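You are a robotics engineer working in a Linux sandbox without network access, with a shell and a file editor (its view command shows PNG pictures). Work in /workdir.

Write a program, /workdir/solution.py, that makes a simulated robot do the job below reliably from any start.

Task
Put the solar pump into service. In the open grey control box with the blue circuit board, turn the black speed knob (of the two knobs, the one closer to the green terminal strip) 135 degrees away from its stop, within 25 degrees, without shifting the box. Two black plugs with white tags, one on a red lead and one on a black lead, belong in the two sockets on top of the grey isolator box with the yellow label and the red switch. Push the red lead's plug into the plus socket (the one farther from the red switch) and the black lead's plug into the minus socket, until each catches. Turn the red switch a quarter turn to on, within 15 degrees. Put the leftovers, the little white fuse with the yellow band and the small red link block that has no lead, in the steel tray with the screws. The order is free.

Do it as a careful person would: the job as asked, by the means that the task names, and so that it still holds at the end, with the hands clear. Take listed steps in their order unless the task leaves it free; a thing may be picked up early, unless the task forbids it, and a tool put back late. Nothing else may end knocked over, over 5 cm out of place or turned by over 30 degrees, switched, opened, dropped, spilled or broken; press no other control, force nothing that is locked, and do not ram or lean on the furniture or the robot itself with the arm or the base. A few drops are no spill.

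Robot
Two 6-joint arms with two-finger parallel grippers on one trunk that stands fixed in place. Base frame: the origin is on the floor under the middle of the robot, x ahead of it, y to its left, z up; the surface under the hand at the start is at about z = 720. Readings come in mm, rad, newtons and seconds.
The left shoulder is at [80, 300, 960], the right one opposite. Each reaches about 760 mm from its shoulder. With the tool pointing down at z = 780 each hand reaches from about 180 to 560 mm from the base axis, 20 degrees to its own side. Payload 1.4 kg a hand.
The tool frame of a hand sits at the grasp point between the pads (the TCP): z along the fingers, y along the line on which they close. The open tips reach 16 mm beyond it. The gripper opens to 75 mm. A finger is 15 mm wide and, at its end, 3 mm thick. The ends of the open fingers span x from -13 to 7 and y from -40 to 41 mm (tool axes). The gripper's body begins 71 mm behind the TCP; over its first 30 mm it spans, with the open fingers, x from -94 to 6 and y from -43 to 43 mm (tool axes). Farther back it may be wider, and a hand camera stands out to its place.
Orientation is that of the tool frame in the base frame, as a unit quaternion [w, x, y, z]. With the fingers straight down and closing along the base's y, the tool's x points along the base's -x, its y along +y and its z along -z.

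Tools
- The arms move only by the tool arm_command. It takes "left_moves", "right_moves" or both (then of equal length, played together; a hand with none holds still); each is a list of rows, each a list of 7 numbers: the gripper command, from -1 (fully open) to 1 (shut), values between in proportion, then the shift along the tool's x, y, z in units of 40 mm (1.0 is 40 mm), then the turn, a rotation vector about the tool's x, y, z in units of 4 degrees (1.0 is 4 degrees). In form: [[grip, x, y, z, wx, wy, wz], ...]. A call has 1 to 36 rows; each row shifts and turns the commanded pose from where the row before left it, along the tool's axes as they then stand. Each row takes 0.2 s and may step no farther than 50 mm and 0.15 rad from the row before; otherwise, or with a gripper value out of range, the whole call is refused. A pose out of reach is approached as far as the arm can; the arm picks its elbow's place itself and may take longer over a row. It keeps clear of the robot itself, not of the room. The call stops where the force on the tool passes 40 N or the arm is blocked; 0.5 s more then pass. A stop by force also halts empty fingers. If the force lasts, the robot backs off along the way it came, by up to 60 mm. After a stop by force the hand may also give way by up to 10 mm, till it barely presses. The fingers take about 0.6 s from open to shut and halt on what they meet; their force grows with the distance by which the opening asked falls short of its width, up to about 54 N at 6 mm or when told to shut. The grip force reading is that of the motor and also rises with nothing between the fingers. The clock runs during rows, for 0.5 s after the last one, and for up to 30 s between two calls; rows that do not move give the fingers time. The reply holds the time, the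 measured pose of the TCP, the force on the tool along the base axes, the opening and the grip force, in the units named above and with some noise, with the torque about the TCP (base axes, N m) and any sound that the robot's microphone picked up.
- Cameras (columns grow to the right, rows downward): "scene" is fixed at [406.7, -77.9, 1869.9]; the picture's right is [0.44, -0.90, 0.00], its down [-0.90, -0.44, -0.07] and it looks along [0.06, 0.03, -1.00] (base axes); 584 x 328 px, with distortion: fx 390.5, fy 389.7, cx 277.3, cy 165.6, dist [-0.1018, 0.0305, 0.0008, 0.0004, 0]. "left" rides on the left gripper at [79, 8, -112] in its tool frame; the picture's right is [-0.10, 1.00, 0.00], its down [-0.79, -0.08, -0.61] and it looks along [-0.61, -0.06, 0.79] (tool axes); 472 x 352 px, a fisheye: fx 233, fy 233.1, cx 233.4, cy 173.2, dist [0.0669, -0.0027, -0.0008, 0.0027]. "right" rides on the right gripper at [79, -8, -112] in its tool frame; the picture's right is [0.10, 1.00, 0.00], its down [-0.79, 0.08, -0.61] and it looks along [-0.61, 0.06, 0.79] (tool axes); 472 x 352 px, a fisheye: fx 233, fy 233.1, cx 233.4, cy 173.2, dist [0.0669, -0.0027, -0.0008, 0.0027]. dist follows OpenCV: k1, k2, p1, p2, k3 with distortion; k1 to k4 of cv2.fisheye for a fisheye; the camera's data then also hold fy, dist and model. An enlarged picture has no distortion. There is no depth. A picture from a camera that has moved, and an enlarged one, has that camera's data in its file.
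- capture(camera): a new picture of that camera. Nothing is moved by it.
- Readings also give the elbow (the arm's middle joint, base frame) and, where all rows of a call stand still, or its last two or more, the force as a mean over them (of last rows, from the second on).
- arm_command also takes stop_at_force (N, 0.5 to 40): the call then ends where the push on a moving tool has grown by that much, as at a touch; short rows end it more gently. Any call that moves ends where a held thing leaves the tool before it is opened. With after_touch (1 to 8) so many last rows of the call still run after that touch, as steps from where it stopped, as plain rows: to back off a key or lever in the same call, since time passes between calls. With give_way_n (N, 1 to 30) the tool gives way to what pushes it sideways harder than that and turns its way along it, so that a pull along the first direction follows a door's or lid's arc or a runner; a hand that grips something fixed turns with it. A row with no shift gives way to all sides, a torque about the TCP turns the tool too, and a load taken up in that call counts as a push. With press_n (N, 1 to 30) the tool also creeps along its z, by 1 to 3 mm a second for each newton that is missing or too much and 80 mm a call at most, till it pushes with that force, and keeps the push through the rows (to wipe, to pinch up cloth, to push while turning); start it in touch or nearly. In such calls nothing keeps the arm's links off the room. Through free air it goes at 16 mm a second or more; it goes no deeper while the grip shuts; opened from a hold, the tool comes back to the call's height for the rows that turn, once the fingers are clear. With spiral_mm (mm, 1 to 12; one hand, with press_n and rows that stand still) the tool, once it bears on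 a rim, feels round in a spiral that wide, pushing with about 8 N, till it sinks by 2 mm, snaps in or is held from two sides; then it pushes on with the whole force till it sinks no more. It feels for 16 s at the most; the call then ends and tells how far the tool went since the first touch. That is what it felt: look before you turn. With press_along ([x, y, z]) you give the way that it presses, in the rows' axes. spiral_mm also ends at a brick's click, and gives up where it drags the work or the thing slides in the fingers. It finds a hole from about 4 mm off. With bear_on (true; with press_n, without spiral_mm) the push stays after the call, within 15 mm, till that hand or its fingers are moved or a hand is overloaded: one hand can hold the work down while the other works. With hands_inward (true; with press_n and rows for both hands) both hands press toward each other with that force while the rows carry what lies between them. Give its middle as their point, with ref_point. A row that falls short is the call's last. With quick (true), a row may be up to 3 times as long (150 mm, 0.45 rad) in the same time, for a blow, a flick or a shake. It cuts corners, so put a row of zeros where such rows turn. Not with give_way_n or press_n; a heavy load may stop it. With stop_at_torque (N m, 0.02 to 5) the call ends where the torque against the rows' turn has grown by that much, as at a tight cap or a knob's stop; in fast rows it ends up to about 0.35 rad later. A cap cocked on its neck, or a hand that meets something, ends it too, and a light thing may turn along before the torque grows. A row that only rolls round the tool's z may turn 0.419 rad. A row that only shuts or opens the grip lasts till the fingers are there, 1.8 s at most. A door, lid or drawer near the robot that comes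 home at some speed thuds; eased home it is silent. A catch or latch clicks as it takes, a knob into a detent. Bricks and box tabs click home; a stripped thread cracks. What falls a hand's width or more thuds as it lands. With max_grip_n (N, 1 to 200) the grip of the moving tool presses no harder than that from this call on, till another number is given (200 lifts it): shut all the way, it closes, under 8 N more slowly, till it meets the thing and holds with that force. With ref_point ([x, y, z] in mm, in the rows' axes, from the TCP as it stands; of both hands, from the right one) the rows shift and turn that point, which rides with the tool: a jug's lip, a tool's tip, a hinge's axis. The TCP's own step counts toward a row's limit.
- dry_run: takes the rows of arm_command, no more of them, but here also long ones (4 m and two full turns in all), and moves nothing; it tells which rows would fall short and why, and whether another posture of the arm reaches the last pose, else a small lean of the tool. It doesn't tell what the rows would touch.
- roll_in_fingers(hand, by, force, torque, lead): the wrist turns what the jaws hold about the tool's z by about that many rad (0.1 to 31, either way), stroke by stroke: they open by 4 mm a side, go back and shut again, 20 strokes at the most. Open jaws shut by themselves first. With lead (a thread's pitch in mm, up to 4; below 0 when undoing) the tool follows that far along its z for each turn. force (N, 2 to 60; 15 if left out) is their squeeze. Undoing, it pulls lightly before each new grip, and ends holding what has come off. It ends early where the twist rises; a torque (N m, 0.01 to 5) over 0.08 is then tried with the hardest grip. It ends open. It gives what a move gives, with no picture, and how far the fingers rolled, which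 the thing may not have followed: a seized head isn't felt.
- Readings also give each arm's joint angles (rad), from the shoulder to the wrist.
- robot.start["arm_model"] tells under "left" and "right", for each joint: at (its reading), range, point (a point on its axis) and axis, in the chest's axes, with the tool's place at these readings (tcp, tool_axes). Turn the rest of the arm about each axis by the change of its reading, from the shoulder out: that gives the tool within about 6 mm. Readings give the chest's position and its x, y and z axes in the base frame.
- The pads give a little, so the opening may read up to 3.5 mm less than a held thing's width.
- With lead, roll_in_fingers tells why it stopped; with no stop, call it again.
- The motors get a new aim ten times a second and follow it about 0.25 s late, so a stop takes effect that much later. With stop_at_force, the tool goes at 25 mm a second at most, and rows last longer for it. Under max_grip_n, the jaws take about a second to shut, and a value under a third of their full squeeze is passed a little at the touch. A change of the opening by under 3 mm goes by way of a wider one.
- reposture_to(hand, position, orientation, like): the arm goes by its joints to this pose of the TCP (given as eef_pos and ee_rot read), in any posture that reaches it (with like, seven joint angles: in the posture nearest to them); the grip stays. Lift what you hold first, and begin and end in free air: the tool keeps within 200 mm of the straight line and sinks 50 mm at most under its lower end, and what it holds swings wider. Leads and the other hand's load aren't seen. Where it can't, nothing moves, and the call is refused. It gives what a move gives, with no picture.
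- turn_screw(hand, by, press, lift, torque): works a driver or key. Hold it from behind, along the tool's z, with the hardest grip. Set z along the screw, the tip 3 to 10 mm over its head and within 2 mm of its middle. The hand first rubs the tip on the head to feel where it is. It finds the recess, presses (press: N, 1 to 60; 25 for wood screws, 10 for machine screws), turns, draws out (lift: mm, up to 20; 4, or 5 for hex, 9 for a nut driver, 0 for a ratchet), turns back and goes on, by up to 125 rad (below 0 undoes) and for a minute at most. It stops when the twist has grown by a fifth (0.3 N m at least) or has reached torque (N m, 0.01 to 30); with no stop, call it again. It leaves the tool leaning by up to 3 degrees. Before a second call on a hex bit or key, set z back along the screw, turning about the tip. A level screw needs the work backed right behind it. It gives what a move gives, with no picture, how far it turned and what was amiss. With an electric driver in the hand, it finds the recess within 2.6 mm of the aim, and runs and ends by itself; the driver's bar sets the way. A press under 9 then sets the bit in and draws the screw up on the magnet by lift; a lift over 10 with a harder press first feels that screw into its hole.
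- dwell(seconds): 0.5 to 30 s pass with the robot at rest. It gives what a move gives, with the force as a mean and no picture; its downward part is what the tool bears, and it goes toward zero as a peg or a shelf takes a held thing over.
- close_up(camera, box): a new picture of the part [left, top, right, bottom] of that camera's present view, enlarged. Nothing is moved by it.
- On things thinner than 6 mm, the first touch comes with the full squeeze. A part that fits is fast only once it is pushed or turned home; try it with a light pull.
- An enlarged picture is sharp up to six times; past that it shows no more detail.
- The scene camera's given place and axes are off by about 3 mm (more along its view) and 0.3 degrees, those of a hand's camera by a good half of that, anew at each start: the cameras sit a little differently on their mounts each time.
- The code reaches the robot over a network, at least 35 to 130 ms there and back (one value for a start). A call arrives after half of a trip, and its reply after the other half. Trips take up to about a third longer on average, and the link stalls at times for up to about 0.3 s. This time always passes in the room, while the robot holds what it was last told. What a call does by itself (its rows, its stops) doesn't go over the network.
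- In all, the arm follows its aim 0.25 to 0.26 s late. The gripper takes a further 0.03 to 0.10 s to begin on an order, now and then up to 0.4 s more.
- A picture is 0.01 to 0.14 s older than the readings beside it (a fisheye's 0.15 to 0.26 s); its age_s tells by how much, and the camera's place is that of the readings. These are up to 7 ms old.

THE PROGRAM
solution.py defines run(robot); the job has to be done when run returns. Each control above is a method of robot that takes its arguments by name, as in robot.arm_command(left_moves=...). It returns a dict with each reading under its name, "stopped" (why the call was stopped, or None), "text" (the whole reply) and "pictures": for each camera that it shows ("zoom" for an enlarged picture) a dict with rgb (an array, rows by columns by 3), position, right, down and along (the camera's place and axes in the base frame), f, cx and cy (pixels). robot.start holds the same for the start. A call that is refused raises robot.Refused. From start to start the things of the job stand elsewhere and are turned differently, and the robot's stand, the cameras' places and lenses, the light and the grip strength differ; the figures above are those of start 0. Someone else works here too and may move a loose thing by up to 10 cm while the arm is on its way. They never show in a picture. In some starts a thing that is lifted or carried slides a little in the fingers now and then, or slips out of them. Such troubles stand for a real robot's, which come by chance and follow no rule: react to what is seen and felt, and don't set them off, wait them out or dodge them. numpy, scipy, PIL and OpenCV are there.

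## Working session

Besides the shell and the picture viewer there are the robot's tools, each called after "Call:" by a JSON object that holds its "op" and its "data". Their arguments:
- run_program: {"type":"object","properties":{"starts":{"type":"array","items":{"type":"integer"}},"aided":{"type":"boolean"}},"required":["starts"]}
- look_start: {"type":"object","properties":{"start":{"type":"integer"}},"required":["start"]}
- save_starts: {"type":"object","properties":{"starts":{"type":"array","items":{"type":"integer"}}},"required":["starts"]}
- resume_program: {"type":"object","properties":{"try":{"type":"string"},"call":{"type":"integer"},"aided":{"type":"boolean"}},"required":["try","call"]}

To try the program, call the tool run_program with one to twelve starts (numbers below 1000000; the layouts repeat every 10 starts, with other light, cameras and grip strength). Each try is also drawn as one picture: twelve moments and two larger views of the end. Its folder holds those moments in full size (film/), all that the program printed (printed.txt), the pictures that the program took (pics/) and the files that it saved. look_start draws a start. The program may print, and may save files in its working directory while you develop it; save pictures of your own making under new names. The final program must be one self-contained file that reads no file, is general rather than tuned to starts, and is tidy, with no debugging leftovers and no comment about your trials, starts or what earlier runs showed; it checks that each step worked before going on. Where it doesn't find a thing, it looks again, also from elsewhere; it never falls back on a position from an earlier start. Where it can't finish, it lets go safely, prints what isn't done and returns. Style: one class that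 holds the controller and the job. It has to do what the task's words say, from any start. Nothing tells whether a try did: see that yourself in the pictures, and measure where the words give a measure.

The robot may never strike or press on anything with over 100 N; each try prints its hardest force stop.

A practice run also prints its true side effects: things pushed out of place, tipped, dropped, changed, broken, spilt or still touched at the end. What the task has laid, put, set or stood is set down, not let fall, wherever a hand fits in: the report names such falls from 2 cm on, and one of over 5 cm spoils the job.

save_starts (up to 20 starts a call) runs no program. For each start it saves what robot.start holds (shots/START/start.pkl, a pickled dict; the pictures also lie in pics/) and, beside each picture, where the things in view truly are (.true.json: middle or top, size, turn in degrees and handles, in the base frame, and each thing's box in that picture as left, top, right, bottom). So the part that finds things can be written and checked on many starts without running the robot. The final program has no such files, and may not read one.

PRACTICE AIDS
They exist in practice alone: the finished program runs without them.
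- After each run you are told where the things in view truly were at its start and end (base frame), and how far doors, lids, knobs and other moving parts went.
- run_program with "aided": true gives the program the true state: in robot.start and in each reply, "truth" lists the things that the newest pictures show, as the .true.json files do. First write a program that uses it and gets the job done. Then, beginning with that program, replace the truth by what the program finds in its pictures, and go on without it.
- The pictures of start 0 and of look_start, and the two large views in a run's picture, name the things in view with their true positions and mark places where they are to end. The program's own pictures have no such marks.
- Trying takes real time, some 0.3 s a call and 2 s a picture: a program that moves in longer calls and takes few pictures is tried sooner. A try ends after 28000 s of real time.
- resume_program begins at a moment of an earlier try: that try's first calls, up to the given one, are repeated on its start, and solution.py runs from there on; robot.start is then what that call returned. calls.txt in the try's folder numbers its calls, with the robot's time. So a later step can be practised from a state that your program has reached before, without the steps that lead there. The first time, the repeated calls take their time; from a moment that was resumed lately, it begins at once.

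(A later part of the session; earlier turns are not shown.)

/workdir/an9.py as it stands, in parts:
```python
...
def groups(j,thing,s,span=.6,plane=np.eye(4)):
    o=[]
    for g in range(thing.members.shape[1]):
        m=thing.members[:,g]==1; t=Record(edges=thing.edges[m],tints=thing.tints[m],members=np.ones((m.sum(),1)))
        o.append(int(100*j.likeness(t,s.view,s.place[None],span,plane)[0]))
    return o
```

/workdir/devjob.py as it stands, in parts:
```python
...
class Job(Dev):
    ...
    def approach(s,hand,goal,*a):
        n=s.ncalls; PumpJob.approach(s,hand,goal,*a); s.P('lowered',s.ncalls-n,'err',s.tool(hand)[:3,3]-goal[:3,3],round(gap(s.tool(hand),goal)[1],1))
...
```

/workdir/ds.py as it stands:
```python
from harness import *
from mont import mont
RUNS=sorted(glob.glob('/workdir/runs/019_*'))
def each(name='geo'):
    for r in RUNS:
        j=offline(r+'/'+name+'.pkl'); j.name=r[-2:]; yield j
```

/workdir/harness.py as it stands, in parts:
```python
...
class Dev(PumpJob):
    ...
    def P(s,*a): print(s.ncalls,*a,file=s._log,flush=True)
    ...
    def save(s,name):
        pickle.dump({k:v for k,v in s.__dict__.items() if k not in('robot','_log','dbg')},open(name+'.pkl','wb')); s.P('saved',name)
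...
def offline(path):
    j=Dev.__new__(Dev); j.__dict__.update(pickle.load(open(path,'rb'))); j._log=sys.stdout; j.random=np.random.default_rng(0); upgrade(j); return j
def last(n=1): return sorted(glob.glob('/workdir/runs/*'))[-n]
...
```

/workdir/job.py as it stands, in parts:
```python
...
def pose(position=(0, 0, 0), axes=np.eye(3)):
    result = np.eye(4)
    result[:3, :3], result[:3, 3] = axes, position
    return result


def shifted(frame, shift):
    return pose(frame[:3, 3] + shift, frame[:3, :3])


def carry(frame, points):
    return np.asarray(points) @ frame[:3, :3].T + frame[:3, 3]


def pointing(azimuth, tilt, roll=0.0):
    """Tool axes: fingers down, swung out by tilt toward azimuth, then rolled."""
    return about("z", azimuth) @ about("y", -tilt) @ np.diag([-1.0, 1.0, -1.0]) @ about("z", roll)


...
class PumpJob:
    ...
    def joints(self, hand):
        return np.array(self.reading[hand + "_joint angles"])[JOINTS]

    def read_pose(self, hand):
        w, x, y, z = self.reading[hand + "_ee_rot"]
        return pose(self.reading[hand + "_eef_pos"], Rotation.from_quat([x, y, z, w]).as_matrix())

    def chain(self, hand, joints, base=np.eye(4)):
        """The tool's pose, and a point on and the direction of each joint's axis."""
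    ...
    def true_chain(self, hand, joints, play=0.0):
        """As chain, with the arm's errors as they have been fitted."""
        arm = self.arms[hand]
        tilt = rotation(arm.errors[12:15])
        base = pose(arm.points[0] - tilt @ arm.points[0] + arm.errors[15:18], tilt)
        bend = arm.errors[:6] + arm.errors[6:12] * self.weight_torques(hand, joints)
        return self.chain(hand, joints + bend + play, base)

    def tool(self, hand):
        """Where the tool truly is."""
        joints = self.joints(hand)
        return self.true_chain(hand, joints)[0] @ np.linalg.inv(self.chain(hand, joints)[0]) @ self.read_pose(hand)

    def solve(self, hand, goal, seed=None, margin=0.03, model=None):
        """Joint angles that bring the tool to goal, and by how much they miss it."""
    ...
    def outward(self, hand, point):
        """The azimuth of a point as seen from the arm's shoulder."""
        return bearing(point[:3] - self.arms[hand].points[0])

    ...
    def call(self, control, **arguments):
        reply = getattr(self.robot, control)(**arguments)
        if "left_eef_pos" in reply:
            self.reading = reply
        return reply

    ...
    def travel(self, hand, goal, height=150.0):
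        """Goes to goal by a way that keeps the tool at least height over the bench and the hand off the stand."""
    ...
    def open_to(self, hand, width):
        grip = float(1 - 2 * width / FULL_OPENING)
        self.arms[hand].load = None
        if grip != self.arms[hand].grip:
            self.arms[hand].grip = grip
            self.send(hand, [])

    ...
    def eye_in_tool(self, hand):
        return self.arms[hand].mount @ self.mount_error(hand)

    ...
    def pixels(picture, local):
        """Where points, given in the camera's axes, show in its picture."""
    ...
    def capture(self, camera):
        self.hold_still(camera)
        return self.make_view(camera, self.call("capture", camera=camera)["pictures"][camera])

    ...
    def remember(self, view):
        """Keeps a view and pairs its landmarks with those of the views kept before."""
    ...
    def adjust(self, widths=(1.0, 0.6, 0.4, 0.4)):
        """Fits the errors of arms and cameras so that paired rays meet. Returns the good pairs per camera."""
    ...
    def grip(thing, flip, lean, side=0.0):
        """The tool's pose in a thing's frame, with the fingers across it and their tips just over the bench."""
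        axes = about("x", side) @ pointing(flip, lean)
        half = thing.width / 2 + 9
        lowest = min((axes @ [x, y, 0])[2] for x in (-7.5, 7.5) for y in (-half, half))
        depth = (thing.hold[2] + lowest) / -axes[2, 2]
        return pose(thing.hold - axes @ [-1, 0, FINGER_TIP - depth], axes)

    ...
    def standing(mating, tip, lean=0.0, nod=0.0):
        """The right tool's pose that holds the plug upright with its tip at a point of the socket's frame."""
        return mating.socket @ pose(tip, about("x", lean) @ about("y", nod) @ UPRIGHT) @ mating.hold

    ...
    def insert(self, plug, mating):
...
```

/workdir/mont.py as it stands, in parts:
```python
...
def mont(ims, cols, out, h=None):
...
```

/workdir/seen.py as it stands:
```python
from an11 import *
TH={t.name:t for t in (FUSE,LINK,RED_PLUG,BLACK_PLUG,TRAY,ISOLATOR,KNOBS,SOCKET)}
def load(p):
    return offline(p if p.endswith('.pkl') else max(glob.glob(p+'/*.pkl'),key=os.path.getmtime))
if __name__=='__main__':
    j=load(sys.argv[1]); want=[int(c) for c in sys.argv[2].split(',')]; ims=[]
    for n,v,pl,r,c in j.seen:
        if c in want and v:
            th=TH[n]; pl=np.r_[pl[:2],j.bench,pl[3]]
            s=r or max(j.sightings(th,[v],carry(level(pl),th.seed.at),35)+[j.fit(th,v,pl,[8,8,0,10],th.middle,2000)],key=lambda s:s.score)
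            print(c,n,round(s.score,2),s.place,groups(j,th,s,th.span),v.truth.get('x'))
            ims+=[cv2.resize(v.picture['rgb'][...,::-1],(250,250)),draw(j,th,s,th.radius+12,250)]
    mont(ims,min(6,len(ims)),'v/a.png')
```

```bash
cd /workdir; for s in 11 12 14; do echo "#$s"; grep "sight\|see isol\|lowered\|see black" runs/026_start$s/log.txt | sed -E "s/ lead's plug//; s/sight mouth //; s/lowered . err/L/; s/\|.*//; s/ +/ /g" | tr '\n' ';'; echo; done; python3 - <<'E'
from seen import *
ims=[]
for s in (11,12,13,14):
    j=load(f'runs/026_start{s}'); print(s,'bench',round(j.bench,1),*[(h[0],np.degrees(j.arms[h].errors[:6]),j.arms[h].errors[15:18],j.arms[h].errors[21:]) for h in HANDS])
    for n,v,pl,r,c in j.seen:
        if n=='isolator' and r:
            f=j.fit(ISOLATOR,v,r.place,[12,8,12,2],ISOLATOR.middle,8000); print('  ',c,round(r.score,2),round(f.score,2),f.place-np.r_[v.truth['isolator switch']['centre'][:2],720,0],groups(j,ISOLATOR,f,2))
E
```

```text
#11
98 L [-1.5 0.6 -0.7] 0.4;111 L [-0.6 -0.1 0.5] 0.1;141 L [0.1 1.3 0.4] 0.3;154 L [0.7 1.7 0.6] 0.1;179 L [-1.8 -1.4 -3.8] 0.9;209 L [-3.4 -0.7 -1. ] 0.5;223 see isolator r 0.65 [ 713.7 -276.8 1.7] ;242 L [-1.6 -1.1 -1.1] 0.4;252 [ 686. -152.1 789.9] tip [ 674.2 -152. 836.7] d [-9.4 -1.4 1.1] ax [-1.5 -0.1];257 [ 687.7 -154. 789. ] tip [ 685.1 -152.7 835.3] d [ 1.1 0.4 -0.9] ax [-1. -0.4];281 see black l 0.76 [495.7 173.5 -98.2] ;286 see black l 0.79 [495.4 172.7 -98.1] ;293 L [-1.1 -1.5 -0.3] 0.5;304 L [-0.6 -0.7 2. ] 0.2;312 see black r 0.85 [398.7 -69.4 -72.8] ;316 see black r 0.82 [398.3 -72.1 -72.9] ;323 L [-2.4 -1.2 -1.7] 0.9;334 [ 686. -197.9 790.2] tip [ 672.2 -200. 842. ] d [-12.6 -1.2 5.1] ax [-4.9 -1.2];339 [ 685.7 -197.4 790.1] tip [ 684. -196.5 838.5] d [ 0.9 0. -0.5] ax [-0.6 -0.2];363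 see isolator r 0.60 [ 714.3 -280.7 3.2] ;371 L [-0.6 0.9 -1.8] 0.4;388 see isolator r 0.54 [ 708.5 -277.4 0.3] ;400 L [-1.3 1. -1.3] 0.2;
#12
97 L [-1.1 -0.6 0.4] 0.2;110 L [-2.4 1.2 -1.1] 0.9;142 L [-0.7 0.2 -0.4] 0.4;152 L [-0.1 -0.5 -0.1] 0.6;175 L [-0.7 -0.6 1. ] 0.1;205 L [-1.9 -0.7 -1.7] 0.4;223 see isolator r 0.68 [ 653.1 -225. 0.1] ;242 L [-1.9 -1. -2. ] 0.5;252 [631.6 -99. 788.6] tip [ 617.4 -101.9 835.2] d [-10. -0.7 -3.7] ax [-3.3 -1.7];257 [ 633.2 -100.9 788. ] tip [ 629.6 -100. 832.8] d [ 1.1 0.1 -0.7] ax [2.6 0.9];281 see black l 0.70 [440.3 226.5 -98.5] ;286 see black l 0.77 [441.5 225.6 -97.6] ;293 L [ 0.7 0.2 -0.9] 0.1;301 L [ 0.9 -1.1 0.7] 0.3;309 see black r 0.82 [371.1 -30.6 305.3] ;313 see black r 0.74 [370.7 -33.7 -55.5] ;320 L [-0.9 -0.7 -1.1] 0.4;330 sight None;333 sight None;336 sight None;339 sight None;342 sight None;353 L [-1. -0.5 -0.8] 0.3;367 see black r 0.82 [347. 18.9 90.9] ;371 see black r 0.79 [349.6 17.3 90.6] ;376 L [-2.4 -1.4 -1. ] 0.7;386 [ 633.6 -146. 787.8] tip [ 620.3 -148. 840. ] d [-9.9 -0.7 -4. ] ax [-1.1 -0.4];391 [ 633.9 -146.4 787.6] tip [ 632.8 -145.6 840.9] d [ 0. 0.2 -0.2] ax [-3.8 -1.2];406 [ 634.8 -146.3 787.8] tip [ 633.6 -146.5 833.3] d [ 1.1 -0. -0.7] ax [1. 0.5];431 see isolator r 0.62 [ 657.6 -227.6 2.4] ;438 L [-0.6 0.6 -1.4] 0.4;455 see isolator r 0.57 [ 653.8 -225.3 1.2] ;
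#14
100 L [-0.5 -0.5 3.6] 0.2;111 L [-0.8 -0.6 1.9] 0.2;142 L [-1.7 -0.2 2.8] 0.3;159 L [-1.4 0.3 3. ] 0.1;184 L [-1.6 -0.2 3.2] 0.4;211 see isolator r 0.60 [ 713.7 -275.2 0.6] ;229 L [-1.5 -0.8 -0.1] 0.4;239 [ 687.1 -150.2 792.4] tip [ 675.3 -152. 837. ] d [-9.9 -1.7 -0.5] ax [2.2 0.7];244 [ 687.7 -151.2 792. ] tip [ 683.6 -153.6 839.3] d [-0.2 -0.1 0.1] ax [-2.7 -0.9];268 see black l 0.77 [500.7 176.9 -98.8] ;273 see black l 0.82 [499.1 175.7 -98.3] ;280 L [ 0.1 -0.8 1.2] 0.4;291 L [ 0.8 -2.4 3.2] 0.3;299 see black r 0.85 [401.1 -72.8 -72. ] ;303 see black r 0.81 [399.7 -74.2 -72. ] ;308 L [-1. -1.9 1.8] 0.4;319 [ 688.2 -196.8 791.9] tip [ 679.1 -196.8 844.1] d [-9.5 -0.8 3.5] ax [-0.7 -0.1];324 [ 688.1 -196.7 791.9] tip [ 687.6 -195.8 843.4] d [ 0. -0.8 0. ] ax [-1.5 -0.2];347 see isolator r 0.57 [ 715.6 -278.5 2.4] ;353 L [-0.8 0.4 -0.9] 0.1;370 see isolator r 0.54 [ 711.3 -275.5 0.3] ;
11 bench 719.9 ('l', array([-0.4, -0.1,  0.7,  1.2, -1.1, -0.6]), array([ 8.5, -2.2,  0.2]), array([0.7, 1.7, 1.1])) ('r', array([ 0.4,  0.1, -0.5, -0.9,  1.2,  2.9]), array([-7. , -2.5, -2.9]), array([0.8, 2.5, 1.2]))
   223 0.65 0.65 [-3.7  1.2  2.   1.3] [68, 59, 76, 77]
   363 0.6 0.6 [-0.5 -2.7 -0.3  3.3] [60, 59, 61, 60]
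   388 0.54 0.59 [-4.8  2.7 -4.1 -1. ] [61, 55, 67, 69]
12 bench 722.4 ('l', array([-0.3,  0.3, -0.3,  1.2,  0.1, -2.7]), array([ 1.6, -1.9,  1.8]), array([-1.4, -0.2, -1.2])) ('r', array([-0.7, -0.3,  0. ,  1.8, -2.5,  4. ]), array([ 4.1, -1.3,  1.3]), array([ 0.1,  1.3, -2.1]))
   223 0.68 0.75 [-6.1  4.7 -2.6  0.6] [90, 63, 86, 90]
   431 0.62 0.7 [-3.8  0.6 -3.9  0.9] [85, 63, 76, 75]
   455 0.57 0.63 [-7.1  4.6 -3.4  0.1] [66, 57, 74, 75]
13 bench 719.3 ('l', array([-0.7,  0.3,  0.5,  2.5, -1.5, -0.9]), array([16.2,  0.3,  3.2]), array([ 0.3,  1. , -1.7])) ('r', array([ 0.3, -0.8, -0.1, -5.1, -0.1, -1. ]), array([-17.3,  -0.6,  -2.6]), array([ 0.5, -0.2, -1.5]))
   227 0.66 0.7 [10.1  6.5  2.3  0.9] [87, 59, 78, 86]
   471 0.64 0.64 [ 9.2  1.8 -1.5  2.6] [78, 57, 70, 72]
   498 0.59 0.59 [12.1  6.1 -0.7  0.9] [60, 54, 65, 69]
   514 0.55 0.57 [ 2.8  4.5  2.1 -0.8] [68, 45, 72, 74]
14 bench 719.8 ('l', array([ 0.3, -0.9,  0.5, -1.3,  1.5,  0.8]), array([-2. , -1.5,  1.6]), array([-0.6,  1. ,  0.2])) ('r', array([-0.1,  0.3,  0.1,  0.9,  0.5, -1.3]), array([5.3, 5.6, 1.6]), array([ 0.6, -0.6, -2.7]))
   211 0.6 0.59 [-1.6  2.7  0.3  0.7] [74, 46, 73, 78]
   347 0.57 0.57 [-2.8 -1.3  2.5  1.1] [68, 49, 63, 71]
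   370 0.54 0.55 [-1.9  4.1 -4.  -1.3] [58, 47, 70, 68]
```

```bash
cd /workdir; python3 - <<'E'
from seen import *
ims=[]
for s,c0 in ((13,259),(14,237)):
    j=load(f'runs/026_start{s}'); V={v.call:v for v in j.allviews}; R=V[c0+2]
    T=j.eye(R)@np.linalg.inv(j.eye_in_tool('right')); P=T@np.linalg.inv(j.grip(RED_PLUG,180,-22))
    for v in (V[c0],R):
        im=np.clip(v.picture['rgb'][...,::-1]*1.6,0,255).astype(np.uint8).copy(); E=np.linalg.inv(j.eye(v))
        def L(F,pts,col): cv2.polylines(im,[j.pixels(v.picture,carry(E@F,np.array(pts,float))).round().astype(np.int32)],False,col,1)
        for y in (-8,8): L(T,[(-13,y,-10),(-8,y,16),(7,y,16),(7,y,-10)],(0,255,0))
        L(P,[(0,0,8),(-66,0,8)],(0,0,255)); L(P,[(0,0,0),(-66,0,0)],(255,0,0))
        ims.append(im[::-1,::-1].copy())
mont(ims,4,'v/a.png',380)
E
```

```text
(no output)
```

View /workdir/v/a.png

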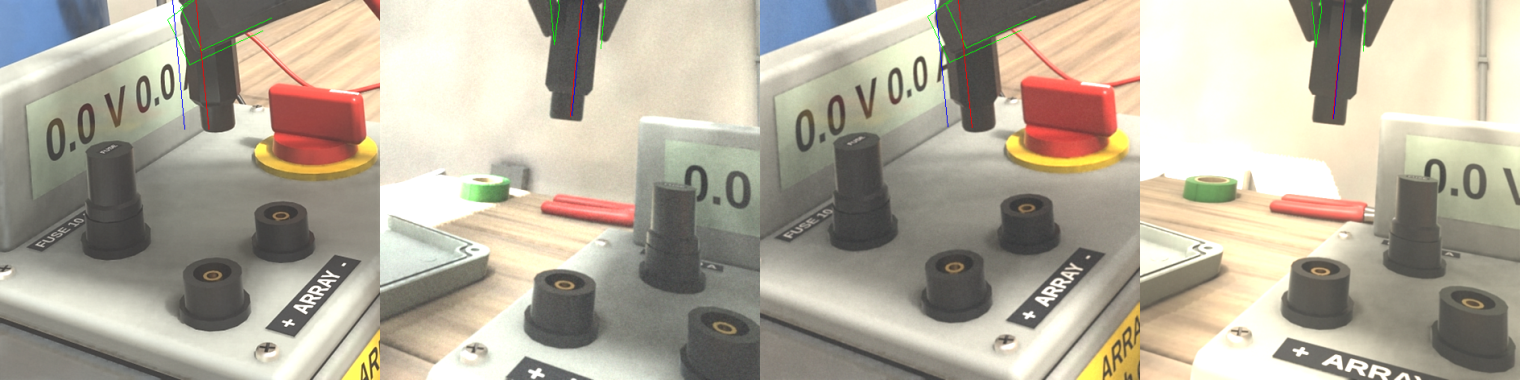

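```bash
cd /workdir; python3 - <<'E'
from seen import *
j=load('runs/026_start13'); ims=[]
for n,v,pl,r,c in j.seen:
    if c in (176,236,294,363,459,471,498,514): ims.append(v.picture['rgb'][...,::-1].copy()); print(c,j.eye(v)[:3,3],np.degrees(v.joints))
mont(ims,4,'v/a.png',380)
for c in (183,299,309,368,389,471,479,498): print(c,{h:np.degrees(j.trace[c]['more'][0][h]['sag']) for h in HANDS})
E
```

```text
176 [461.7 315.9 996.6] [-0.3 44.6 56.2 55.1 91.6  1.4]
236 [ 492.8 -193.8  948.9] [14.  66.8 23.6 65.2 89.5  0.5]
294 [433.  183.3 949. ] [ 0.4 31.1 98.1 47.  91.4 82.5]
363 [465.6  96.  939.3] [ 30.9  32.5  86.    4.5  73.4 -11.9]
459 [ 477.2 -213.7  977.6] [12.  66.8 17.8 75.1 90.1  0.9]
471 [ 475.4 -216.2  982.1] [11.7 67.4 15.5 77.1 90.   0.8]
498 [ 479.2 -216.3  991.3] [11.5 63.2 20.9 72.4 90.   1. ]
514 [ 482.4 -216.2 1010.7] [12.1 50.2 40.1 57.  90.  -1.5]
183 {'left': array([-0.1, -0.1,  0.3, -0. , -0. ,  0. ]), 'right': array([ 0. , -0. ,  0.1,  0.4, -0.2, -0. ])}
299 {'left': array([-0.3, -0.6,  0.3,  0.1, -0.4,  0. ]), 'right': array([ 0.1,  0.2, -0.2, -0.1,  0.3,  0.1])}
309 {'left': array([-0.1, -0.6,  0. ,  0.1, -0.4,  0.2]), 'right': array([ 0.1,  0.2, -0.2, -0.1,  0.3,  0.1])}
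368 {'left': array([-0.1, -0.6,  0. ,  0.1, -0.4,  0.2]), 'right': array([ 0.1,  0.3, -0.1, -0. ,  0.3,  0.3])}
389 {'left': array([-0.1, -0.6,  0. ,  0.1, -0.4,  0.2]), 'right': array([-0. , -0.4,  1.7, -1.7,  0.1,  0.4])}
471 {'left': array([-0.1, -0.6,  0. ,  0.1, -0.4,  0.2]), 'right': array([ 0.1, -0. ,  1.6, -1.7,  0.2,  0.4])}
479 {'left': array([-0.1, -0.6,  0. ,  0.1, -0.4,  0.2]), 'right': array([-0.1, -0.6, -1.2, -1.7, -0.2,  0.5])}
498 {'left': array([-0.1, -0.6,  0. ,  0.1, -0.4,  0.2]), 'right': array([-0.1, -0.6, -1.2, -1.7, -0.2,  0.5])}
```

View /workdir/v/a.png

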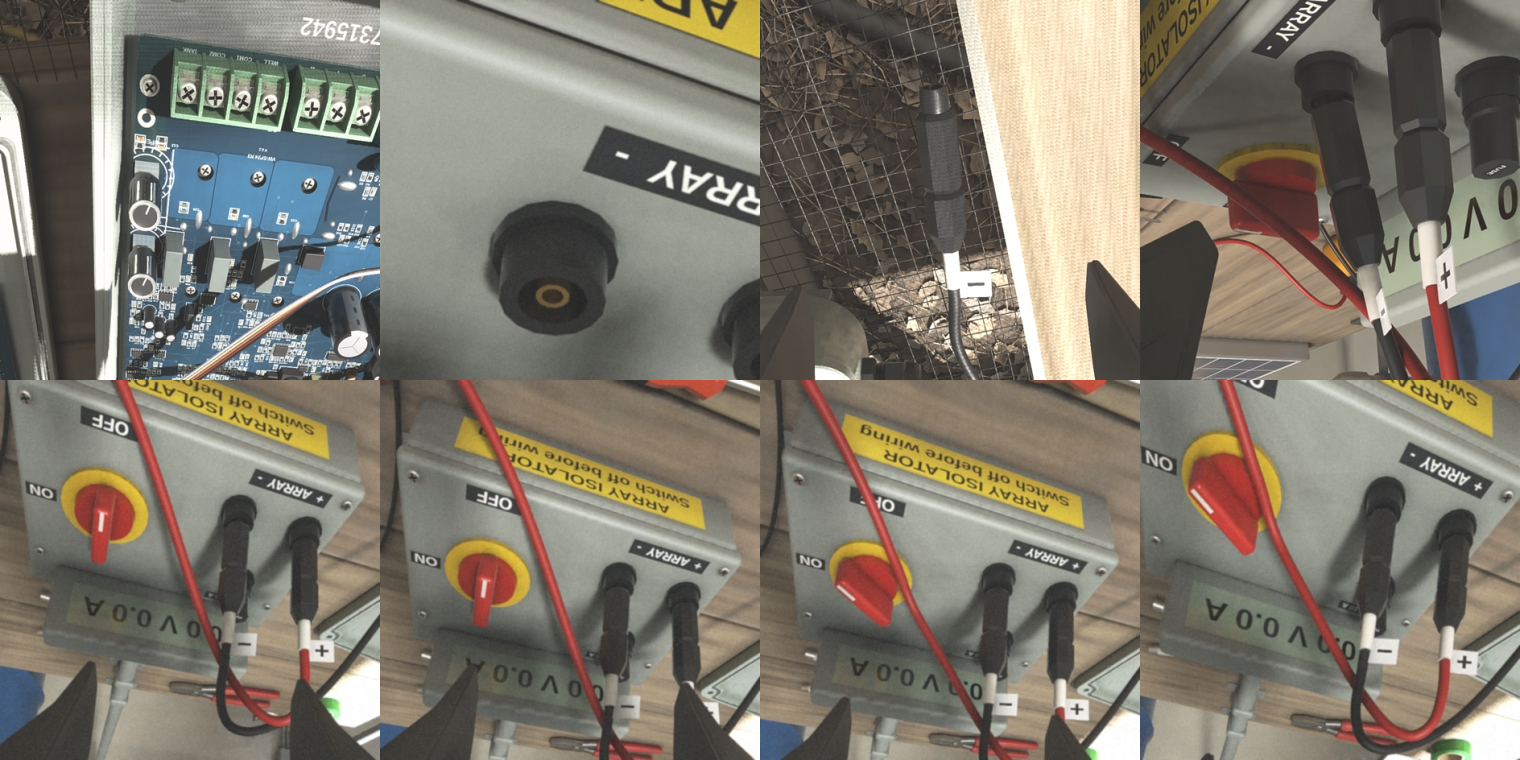

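```bash
cd /workdir; sed -n '/^381 /,/^400 /p' runs/026_start13/log.txt | cut -c1-300 | grep ">>"; grep -n -E "^ *(38[0-9]|39[0-9]|4[0-9][0-9]) " runs/026_start13/calls.txt | head -3; head -3 runs/026_start13/calls.txt; ls runs/026_start13/film; python3 - <<'E'
from seen import *
j=load('runs/026_start13')
for c in list(range(374,394))+list(range(472,481)): a=j.trace[c]['right'][0]; print(c,a[:3,3],(57*a[:3,2]).round(),j.trace[c]['right'][1].__round__(1),end=' | ')
E
```

```text
390   >> arm_command stops so far: 2, the hardest at 40 N | stopped in row 2 (right hand): the force on the tool passed its limit at 40 N (the readings are from after the stop); the commanded pose is now the measured one
380:380 778.9 s dwell
381:381 779.0 s close_up
382:382 780.2 s arm_command
1 2.8 s arm_command
2 4.0 s arm_command
3 6.6 s arm_command
00_0s.png
01_36s.png
02_73s.png
03_97s.png
04_177s.png
05_247s.png
06_352s.png
07_502s.png
08_717s.png
09_839s.png
10_983s.png
11_1064s.png
374 [ 675.8 -143.1  872.5] [ 51.  13. -22.] 1.0 | 375 [ 642.2 -151.2  805.6] [ 45.  11. -33.] 1.0 | 376 [ 642.2 -151.2  805.6] [ 45.  11. -33.] 0.2 | 377 [ 580.9 -167.8  842.7] [ 44.  11. -34.] 0.2 | 378 [ 580.9 -167.8  842.7] [ 44.  11. -34.] 0.2 | 379 [ 580.9 -167.8  842.7] [ 44.  11. -34.] 0.2 | 380 [ 580.9 -167.8  842.7] [ 44.  11. -34.] 0.2 | 381 [ 580.9 -167.8  842.7] [ 44.  11. -34.] 0.2 | 382 [ 580.9 -167.8  842.7] [ 44.  11. -34.] 0.1 | 383 [ 583.7 -169.1  839.8] [ 46.  11. -32.] 0.1 | 384 [ 611.2 -161.7  819.5] [ 45.  11. -33.] 0.1 | 385 [ 608.2 -160.1  817. ] [ 45.  11. -33.] 0.1 | 386 [ 607.7 -160.4  818.8] [ 46.  11. -32.] 0.1 | 387 [ 605.8 -160.8  818.7] [ 45.  11. -33.] 0.1 | 388 [ 604.8 -161.2  817.8] [ 45.  11. -33.] 0.1 | 389 [ 638.6 -152.6  797.9] [ 45.  11. -33.] 0.1 | 390 [ 628.3 -155.3  792.3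] [ 43.  11. -36.] 1.0 | 391 [ 622.9 -156.6  789.1] [ 46.  11. -32.] 1.0 | 392 [ 622.9 -156.6  789.1] [ 46.  11. -32.] 0.2 | 393 [ 559.4 -173.2  820.4] [ 46.  11. -32.] 0.2 | 472 [ 599.6 -190.7  929.9] [ 23.   5. -52.] 0.1 | 473 [ 649.8 -233.4  826.6] [ 40.   0. -41.] 0.1 | 474 [ 653.9 -231.1  817.4] [ 40.   1. -40.] 0.1 | 475 [ 653.9 -231.5  817.4] [ 40.   1. -40.] 0.1 | 476 [ 671.9 -229.5  844.9] [ 43.   2. -37.] 0.1 | 477 [ 672.6 -229.   851.7] [ 43.   2. -37.] 0.1 | 478 [ 671.3 -229.1  845.5] [ 43.   2. -37.] 0.1 | 479 [ 684.9 -229.4  809.1] [ 43.   1. -38.] 0.1 | 480 [ 684.9 -229.4  809.1] [ 43.   1. -38.] 1.0 | 
```

```bash
cd /workdir; python3 - <<'E'
from seen import *
for s in (13,14):
  j=load(f'runs/026_start{s}')
  for h in HANDS:
    D=np.array([(v.read@np.linalg.inv(j.chain(h,v.joints)[0]@j.arms[h].mount))[:3,:]@np.r_[v.read[:3,3],1]-v.read[:3,3] for v in j.allviews if v.camera==h]); print(s,h,D.mean(0),D.std(0),np.abs(D).max(0))
  t0=time.time(); print(j.adjust((0.4,)),len(j.pairs),time.time()-t0)
E
cat > solution.py <<'E'
import sys; sys.path.insert(0,'/workdir')
from devjob import *
class K(Job):
    def send(s,h,aims,*a,**k):
        r=Job.send(s,h,aims,*a,**k)
        if h=='right':
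            q=s.joints(h); s.P('q',np.degrees(q),'aim-q',np.degrees(s.solve(h,s.arms[h].aim,q,0,s.chain)[0]-q),'F',s.reading['right_force'],'T',s.tool(h)[:3,3])
            if s.ncalls>383 and len(s.K)<8: s.K.append(s.capture('left')); s.K.append(s.capture('right'))
        return r
def run(robot):
    j=K(robot,'/workdir/runs/026_start13/c450.pkl',381); j.K=[]
    m=j.matings['black']; hand='right'; tool=j.standing(m,-5.1*UP); j.P(tool)
    j.open_to(hand, 34)
    j.travel(hand, shifted(tool, -70 * tool[:3, 2]), 110)
    j.approach(hand, tool, -40 * tool[:3, 2])
    j.save('k')
E
```

```text
13 left [-0.6  0.5  0.1] [0.8 0.4 0.4] [2.  1.5 0.9]
13 right [-0.  -0.1 -0.1] [0.2 0.4 0.3] [0.6 0.9 0.8]
{'scene': 147, 'right': 427, 'left': 384} 1347 0.027024507522583008
14 left [ 0.1  0.9 -0.3] [0.4 0.6 0.4] [1.8 2.4 1.2]
14 right [0.1 0.1 0.1] [0.3 0.3 0.3] [0.6 0.7 0.7]
{'scene': 141, 'right': 483, 'left': 422} 1201 0.024513721466064453
```

Call:
{"op": "resume_program", "data": {"try": "026_start13", "call": 381, "aided": true}}

```text
start 13: the program ran to its end; ended at 802 s after 24 calls; force stops 0; side effects: lead plus is still touched; picture: runs/027_start13/film.png
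truly, at the start (base frame, mm): speed knob middle [592.0, 289.0, 773.0], turned to 0.0 degrees (shut 0.0, open 270.0); plus array plug middle [419.0, 29.0, 729.0], turned 0.0 degrees; array isolator box middle [680.0, -180.0, 780.0], turned -90.0 degrees; minus array plug middle [451.0, 270.0, 729.0], turned 171.0 degrees; isolator switch middle [665.0, -228.0, 794.0], turned to 0.0 degrees (shut 0.0, open 90.0); yellow-banded suspect fuse middle [270.0, 142.0, 725.0], turned -86.0 degrees; screw tray middle [306.0, -44.0, 728.0], turned -173.0 degrees; tank sensor link middle [214.0, 20.0, 727.0], turned -90.0 degrees; red array lead middle [440.0, -243.0, 723.0]; terminal screwdriver middle [547.0, -137.0, 732.0], turned 2.0 degrees; P+ fork lug middle [475.0, -105.0, 724.0], turned 114.0 degrees; knurled cover screw middle [307.0, -78.0, 728.0], turned -124.0 degrees; black test probe middle [642.0, -399.0, 726.0], turned -90.0 degrees; black test lead middle [655.0, -346.0, 727.0]; knurled cover screw middle [304.0, -55.0, 728.0], turned -124.0 degrees; red test probe middle [642.0, -442.0, 726.0], turned -90.0 degrees
truly, at the end (base frame, mm): plus array plug middle [640.0, -99.0, 830.0], turned 111.0 degrees; array isolator box middle [680.0, -180.0, 780.0], turned -90.0 degrees; minus array plug middle [644.0, -143.0, 830.0], turned 119.0 degrees; isolator switch middle [665.0, -228.0, 794.0], turned to 0.0 degrees (shut 0.0, open 90.0); yellow-banded suspect fuse middle [330.0, -16.0, 729.0], turned -84.0 degrees; screw tray middle [307.0, -42.0, 728.0], turned -174.0 degrees; tank sensor link middle [333.0, -58.0, 731.0], turned 7.0 degrees; fuse carrier middle [698.0, -125.0, 799.0], turned -90.0 degrees; red array lead middle [587.0, -230.0, 770.0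]; terminal screwdriver middle [546.0, -137.0, 732.0], turned 4.0 degrees; P+ fork lug middle [475.0, -104.0, 723.0], turned -156.0 degrees; black array lead middle [585.0, 69.0, 784.0]; black test lead middle [655.0, -348.0, 727.0]; black test probe middle [642.0, -400.0, 726.0], turned -87.0 degrees; ballpoint pen middle [621.0, 138.0, 733.0], turned -88.0 degrees; spare cartridge fuse middle [859.0, -270.0, 725.0], turned -98.0 degrees
truly, parts that move: speed knob turns from 0 (shut) to 270 (open) degrees: 0 at the start, 0 to 154.3 on the way, 154.3 at the end; isolator switch turns from 0 (shut) to 90 (open) degrees: 0 at the start, 0 to 0 on the way, 0 at the end; solar gland nut turns from 0 (shut) to 180 (open) degrees: 0 at the start, 0 to 0 on the way, 0 at the end; battery gland nut turns from 0 (shut) to 180 (open) degrees: 0 at the start, 0 to 0 on the way, 0 at the end; pump gland nut turns from 0 (shut) to 180 (open) degrees: 0 at the start, 0 to 0 on the way, 0 at the end; sensor gland nut turns from 0 (shut) to 180 (open) degrees: 0 at the start, 0 to 0 on the way, 0 at the end; timer knob turns from 0 (shut) to 270 (open) degrees: 0 at the start, 0 to 0 on the way, 0 at the end
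```

```bash
cd /workdir; cat $(ls -d runs/* | tail -1)/log.txt | cut -c1-260; python3 - <<'E'
from an9 import *
j=offline(last()+'/k.pkl'); mont([v.picture['rgb'][::-1,::-1,::-1].copy() for v in j.K[2:8]],2,'v/a.png')
E
```

```text
381 [[  -0.5   -0.3    0.8  639. ]
 [  -0.1    1.     0.2 -147.8]
 [  -0.9   -0.    -0.5  820. ]
 [   0.     0.     0.     1. ]]
382 q [ 14.2  36.5 103.5  -8.9  90.1   1.1] aim-q [-0.1 -1.3  2.4 -5.  -0.   0.5] F [2.6, 0.2, -2.1] T [ 574.7 -163.6  847.3]
383 q [ 14.   36.4 105.7 -13.4  89.9   0.5] aim-q [-0.1 -0.8  2.5 -5.9 -0.1  0.2] F [2.9, 0.7, -0.9] T [ 576.2 -164.3  847.5]
384 q [ 14.2  43.3  98.  -12.5  90.    0.8] aim-q [-0.  -0.1  1.8 -5.7 -0.2  0.5] F [-3.7, -0.5, 2.5] T [ 601.2 -156.5  829.2]
389 q [ 14.2  42.9  98.3 -12.1  90.1   0.8] aim-q [ 0.1  0.3  1.5 -5.3  0.3  0.5] F [-4.5, -1.7, 1.2] T [ 599.3 -157.4  829.3]
394 q [ 14.   42.6  99.9 -14.3  89.9   0.6] aim-q [ 0.3  0.1  1.3 -4.8  0.4  0.7] F [-2.8, -1.3, 1.2] T [ 597.9 -159.6  828.6]
399 q [ 14.2  42.4 100.2 -14.4  90.1   0.8] aim-q [ 0.1  0.1  1.3 -4.7  0.2  0.5] F [-4.0, -1.2, 1.8] T [ 596.9 -158.4  829.1]
404 q [ 14.   42.2 100.5 -14.5  89.6   0.7] aim-q [ 0.3  0.2  1.1 -4.6  0.6  0.6] F [-4.2, -2.1, 1.3] T [ 595.8 -159.1  829.6]
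405 q [ 14.1  51.2  89.1 -12.2  89.8   0.8] aim-q [ 0.2 -0.   1.  -4.2  0.5  0.4] F [-4.2, -1.4, 1.7] T [ 629.2 -149.5  806.8]
405 lowered 22 err [ -9.9  -1.7 -13.2] 3.4
405 saved k
```

View /workdir/v/a.png

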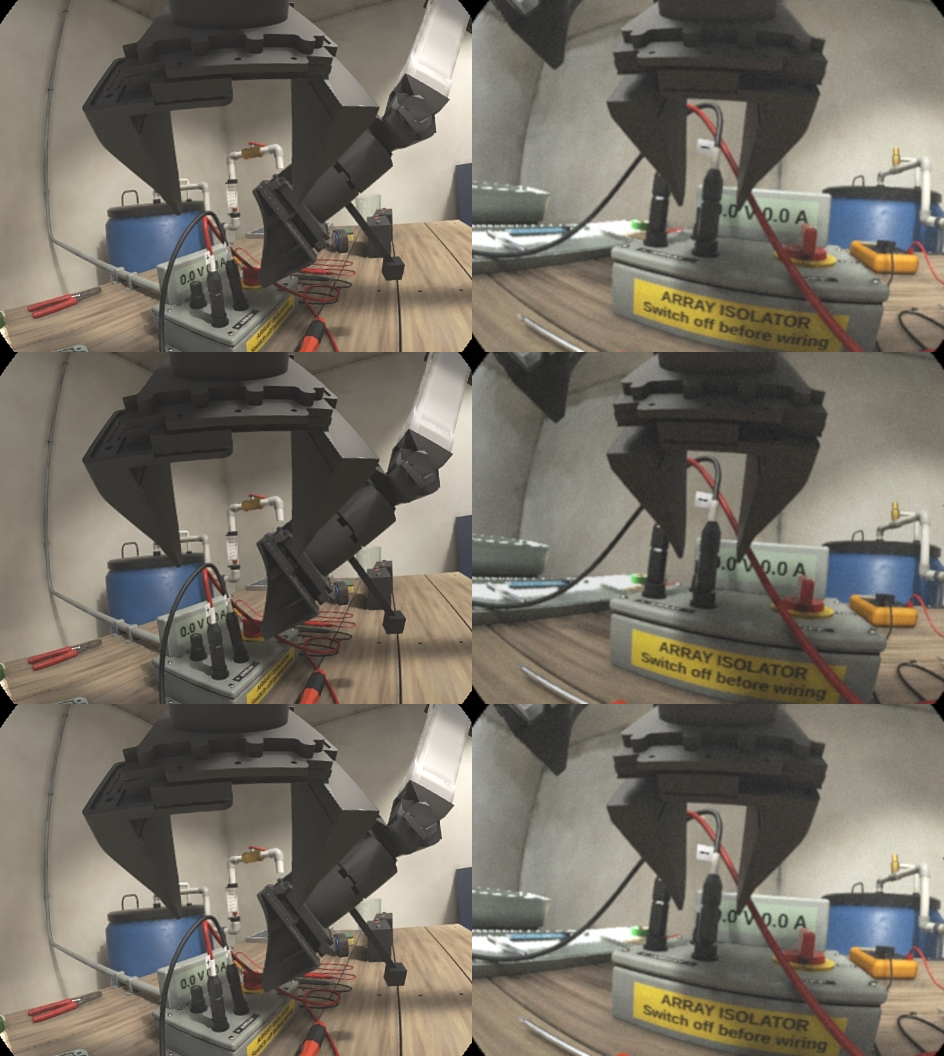

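```bash
cd /workdir; cat > solution.py <<'E'
import sys; sys.path.insert(0,'/workdir')
from devjob import *
def run(robot):
    j=Job(robot,'/workdir/runs/026_start13/c450.pkl',381); h='right'; a=j.arms[h]
    def st(t): q=j.joints(h); j.P(t,'q',np.degrees(q),'aim-q',np.degrees(j.solve(h,a.aim,q,0,j.chain)[0]-q),j.reading['t'])
    st('start')
    j.P(robot.dry_run(right_moves=[[0,0,0,0,0,0,0]])['text'][:600])
    j.P(robot.dry_run(right_moves=[[0,0,0,20,0,0,0]])['text'][:900])
    r=j.reading; a.aim=j.read_pose(h)
    r=j.call('reposture_to',hand=h,position=r[h+'_eef_pos'],orientation=r[h+'_ee_rot'],like=r[h+'_joint angles']); j.P(r['text'][:200]); st('rep')
    for d in ([0,0,60],[-40,0,0],[40,0,0],[0,0,-40]):
        j.send(h,[shifted(a.aim,d)]); st(str(d))
    j.send(h,[shifted(a.aim,[-30,0,0])],stop_at_force=0.5); j.P(j.reading['text']); st('stop')
    for d in ([0,0,60],[-40,0,0],[40,0,0],[0,0,-40]):
        j.send(h,[shifted(a.aim,d)]); st(str(d))
E
```

```text
(no output)
```

Call:
{"op": "resume_program", "data": {"try": "026_start13", "call": 381}}

```text
start 13: the program ran to its end; ended at 789 s after 12 calls; force stops 0; side effects: none; picture: runs/028_start13/film.png
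truly, at the start (base frame, mm): speed knob middle [592.0, 289.0, 773.0], turned to 0.0 degrees (shut 0.0, open 270.0); plus array plug middle [419.0, 29.0, 729.0], turned 0.0 degrees; array isolator box middle [680.0, -180.0, 780.0], turned -90.0 degrees; minus array plug middle [451.0, 270.0, 729.0], turned 171.0 degrees; isolator switch middle [665.0, -228.0, 794.0], turned to 0.0 degrees (shut 0.0, open 90.0); yellow-banded suspect fuse middle [270.0, 142.0, 725.0], turned -86.0 degrees; screw tray middle [306.0, -44.0, 728.0], turned -173.0 degrees; tank sensor link middle [214.0, 20.0, 727.0], turned -90.0 degrees; red array lead middle [440.0, -243.0, 723.0]; terminal screwdriver middle [547.0, -137.0, 732.0], turned 2.0 degrees; P+ fork lug middle [475.0, -105.0, 724.0], turned 114.0 degrees; knurled cover screw middle [307.0, -78.0, 728.0], turned -124.0 degrees; black test probe middle [642.0, -399.0, 726.0], turned -90.0 degrees; black test lead middle [655.0, -346.0, 727.0]; knurled cover screw middle [304.0, -55.0, 728.0], turned -124.0 degrees; red test probe middle [642.0, -442.0, 726.0], turned -90.0 degrees
truly, at the end (base frame, mm): plus array plug middle [640.0, -99.0, 830.0], turned 111.0 degrees; array isolator box middle [680.0, -180.0, 780.0], turned -90.0 degrees; minus array plug middle [644.0, -143.0, 830.0], turned 119.0 degrees; isolator switch middle [665.0, -228.0, 794.0], turned to 0.0 degrees (shut 0.0, open 90.0); yellow-banded suspect fuse middle [330.0, -16.0, 729.0], turned -84.0 degrees; screw tray middle [307.0, -42.0, 728.0], turned -174.0 degrees; tank sensor link middle [333.0, -58.0, 731.0], turned 7.0 degrees; red array lead middle [587.0, -230.0, 770.0]; fuse carrier middle [698.0, -125.0, 799.0], turned -90.0 degrees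; terminal screwdriver middle [546.0, -137.0, 732.0], turned 4.0 degrees; black array lead middle [585.0, 69.0, 784.0]; P+ fork lug middle [475.0, -104.0, 723.0], turned -156.0 degrees; black test lead middle [655.0, -348.0, 727.0]; ballpoint pen middle [621.0, 138.0, 733.0], turned -88.0 degrees; control box cover middle [684.0, 128.0, 731.0], turned -101.0 degrees; black test probe middle [642.0, -399.0, 726.0], turned -87.0 degrees
truly, parts that move: speed knob turns from 0 (shut) to 270 (open) degrees: 0 at the start, 0 to 0 on the way, 0 at the end; isolator switch turns from 0 (shut) to 90 (open) degrees: 0 at the start, 0 to 0 on the way, 0 at the end
```

```bash
cd /workdir; cat $(ls -d runs/* | tail -1)/log.txt | grep -v "^left_\|^chest\|^right_[wgfje]" | cut -c1-400
```

```text
381 start q [ 14.2  36.5 103.4  -9.   90.1   1.1] aim-q [-0.1 -1.3  2.5 -4.9 -0.   0.5] 779.0
381 every row is in reach
381 right hand would fall short: row 1 (row 1: the arm is stretched; short by 599.0 mm and 0.0 rad; no clear posture reaches the last pose from here)
382 t: 779.9
382 rep q [ 14.1  36.6 103.4  -9.   90.1   1.1] aim-q [ 0.1 -0.1 -0.1  0.1  0.   0. ] 779.9
383 [0, 0, 60] q [14.1 30.6 99.1  1.8 90.   1. ] aim-q [ 0.1 -0.7 -0.6  0.8  0.1  0.1] 781.1
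384 [-40, 0, 0] q [ 15.3  23.4 109.4  -1.5  90.7   1.6] aim-q [ 0.3 -0.9  0.5  0.2  0.5  0.4] 782.1
385 [40, 0, 0] q [14.2 29.5 98.5  2.4 90.2  1.3] aim-q [-0.   0.4  0.   0.1 -0.  -0.2] 783.0
386 [0, 0, -40] q [ 14.2  33.5 101.8  -4.7  90.3   1.3] aim-q [-0.   0.6  0.3 -0.5 -0.2 -0.2] 784.0
387   >> arm_command stops so far: 1 | stopped in row 1 (right hand): the force on the tool changed by as much as was asked; the commanded pose now lies on the row's line, as far along as the tool got
387 t: 784.9
right joints allow a turn about the tool's z of: [2.094, -2.094]
stops so far: 1
stopped in row 1 (right hand): the force on the tool changed by as much as was asked; the commanded pose now lies on the row's line, as far along as the tool got
387 stop q [ 14.3  33.5 102.2  -4.9  90.3   1.3] aim-q [-0.  -0.1 -0.   0.   0.  -0. ] 784.9
388 [0, 0, 60] q [14.2 28.5 96.3  6.3 90.2  1.3] aim-q [ 0.1 -0.7 -0.2  0.6  0.1 -0. ] 786.1
389 [-40, 0, 0] q [ 15.6  20.7 107.    3.2  91.    1.9] aim-q [ 0.1 -0.7  0.4  0.1  0.4  0.3] 787.1
390 [40, 0, 0] q [14.6 27.1 96.4  6.4 90.6  1.6] aim-q [-0.3  0.6 -0.2  0.5 -0.3 -0.3] 788.1
391 [0, 0, -40] q [14.4 30.7 99.5 -0.2 90.5  1.6] aim-q [-0.1  0.6  1.  -0.9 -0.2 -0.3] 789.0
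```

```bash
cd /workdir; cat > an17.py <<'E'
from seen import *
def tools(j,Q): return np.array([j.true_chain(h,q)[0][:3,3]-[0,0,j.bench] for h,q in Q])
if __name__=='__main__':
  for s in (13,12,11,14):
    j=load(f'runs/026_start{s}')
    Q=[(h,j.solve(h,pose(p,pointing(j.outward(h,np.array(p)),t,r)))[0]) for h,p,t,r in (('left',(270,142,735),0,0),('left',(454,260,735),0,82),('left',(374,107,735),0,-60),('left',(592,289,775),20,0),('right',(420,40,735),22,80),('right',(665,-228,805),50,0),('right',(641,-146,820),68,0))]
    A=tools(j,Q)
    if s!=11: print(s,'019',(tools(offline(f'runs/019_start{s}/cal.pkl'),Q)-A).round(0).tolist())
    n=len(j.pairs); V=[v for v in j.allviews if v.camera!='scene' and v.call>82 and not hasattr(v,'marks')][:45]
    for v in V: j.remember(v)
    r=j.adjust((3,2,1.5,1,.8,.6,.5,.4,.4)); print(s,'more',(tools(j,Q)-A).round(0).tolist(),n,len(j.pairs),r,[j.arms[h].errors[15:18] for h in HANDS])
E
python3 an17.py
```

```text
13 019 [[-2.0, 0.0, -1.0], [-2.0, -0.0, -0.0], [-2.0, 0.0, -1.0], [-2.0, -0.0, -0.0], [-2.0, -0.0, -1.0], [-2.0, -0.0, -1.0], [-2.0, -0.0, -1.0]]
13 more [[0.0, -1.0, -1.0], [0.0, 0.0, -1.0], [0.0, -0.0, -1.0], [-0.0, 0.0, -1.0], [-1.0, 1.0, -3.0], [-1.0, -0.0, -2.0], [0.0, 1.0, -3.0]] 1347 2873 {'scene': 299, 'right': 1117, 'left': 880} [array([14.8,  1.1,  1.4]), array([-21.2,  -1.8,  -7. ])]
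12 019 [[3.0, 1.0, 2.0], [4.0, -0.0, 4.0], [3.0, 0.0, 3.0], [4.0, -1.0, 5.0], [3.0, -0.0, 2.0], [2.0, -2.0, 2.0], [3.0, -2.0, 2.0]]
12 more [[3.0, -0.0, 3.0], [4.0, -1.0, 4.0], [3.0, -1.0, 3.0], [4.0, -2.0, 6.0], [2.0, -1.0, 3.0], [2.0, -2.0, 2.0], [2.0, -2.0, 2.0]] 1558 2552 {'scene': 358, 'right': 994, 'left': 796} [array([ 3.6, -0.4,  1.8]), array([ 4.7, -5.8, -1.7])]
11 more [[-1.0, 0.0, 0.0], [-0.0, -0.0, 0.0], [-1.0, -0.0, -0.0], [-0.0, -1.0, -0.0], [-0.0, -0.0, -0.0], [0.0, -0.0, 1.0], [0.0, -0.0, 0.0]] 1548 2705 {'scene': 710, 'right': 1085, 'left': 1201} [array([ 8. , -1.4,  0.2]), array([-7.7, -4.1, -3.6])]
14 019 [[0.0, 0.0, -1.0], [0.0, -0.0, -2.0], [-0.0, -0.0, -1.0], [0.0, -0.0, -2.0], [-1.0, -0.0, -0.0], [0.0, 1.0, -0.0], [-0.0, 0.0, -0.0]]
14 more [[-0.0, -1.0, -1.0], [-1.0, 0.0, -1.0], [-1.0, 0.0, -1.0], [-3.0, 1.0, -1.0], [-1.0, 1.0, -0.0], [-1.0, 1.0, -1.0], [-1.0, 1.0, -1.0]] 1201 2134 {'scene': 265, 'right': 916, 'left': 878} [array([-5.6, -1.9, -0.7]), array([4.4, 5.7, 0.7])]
```

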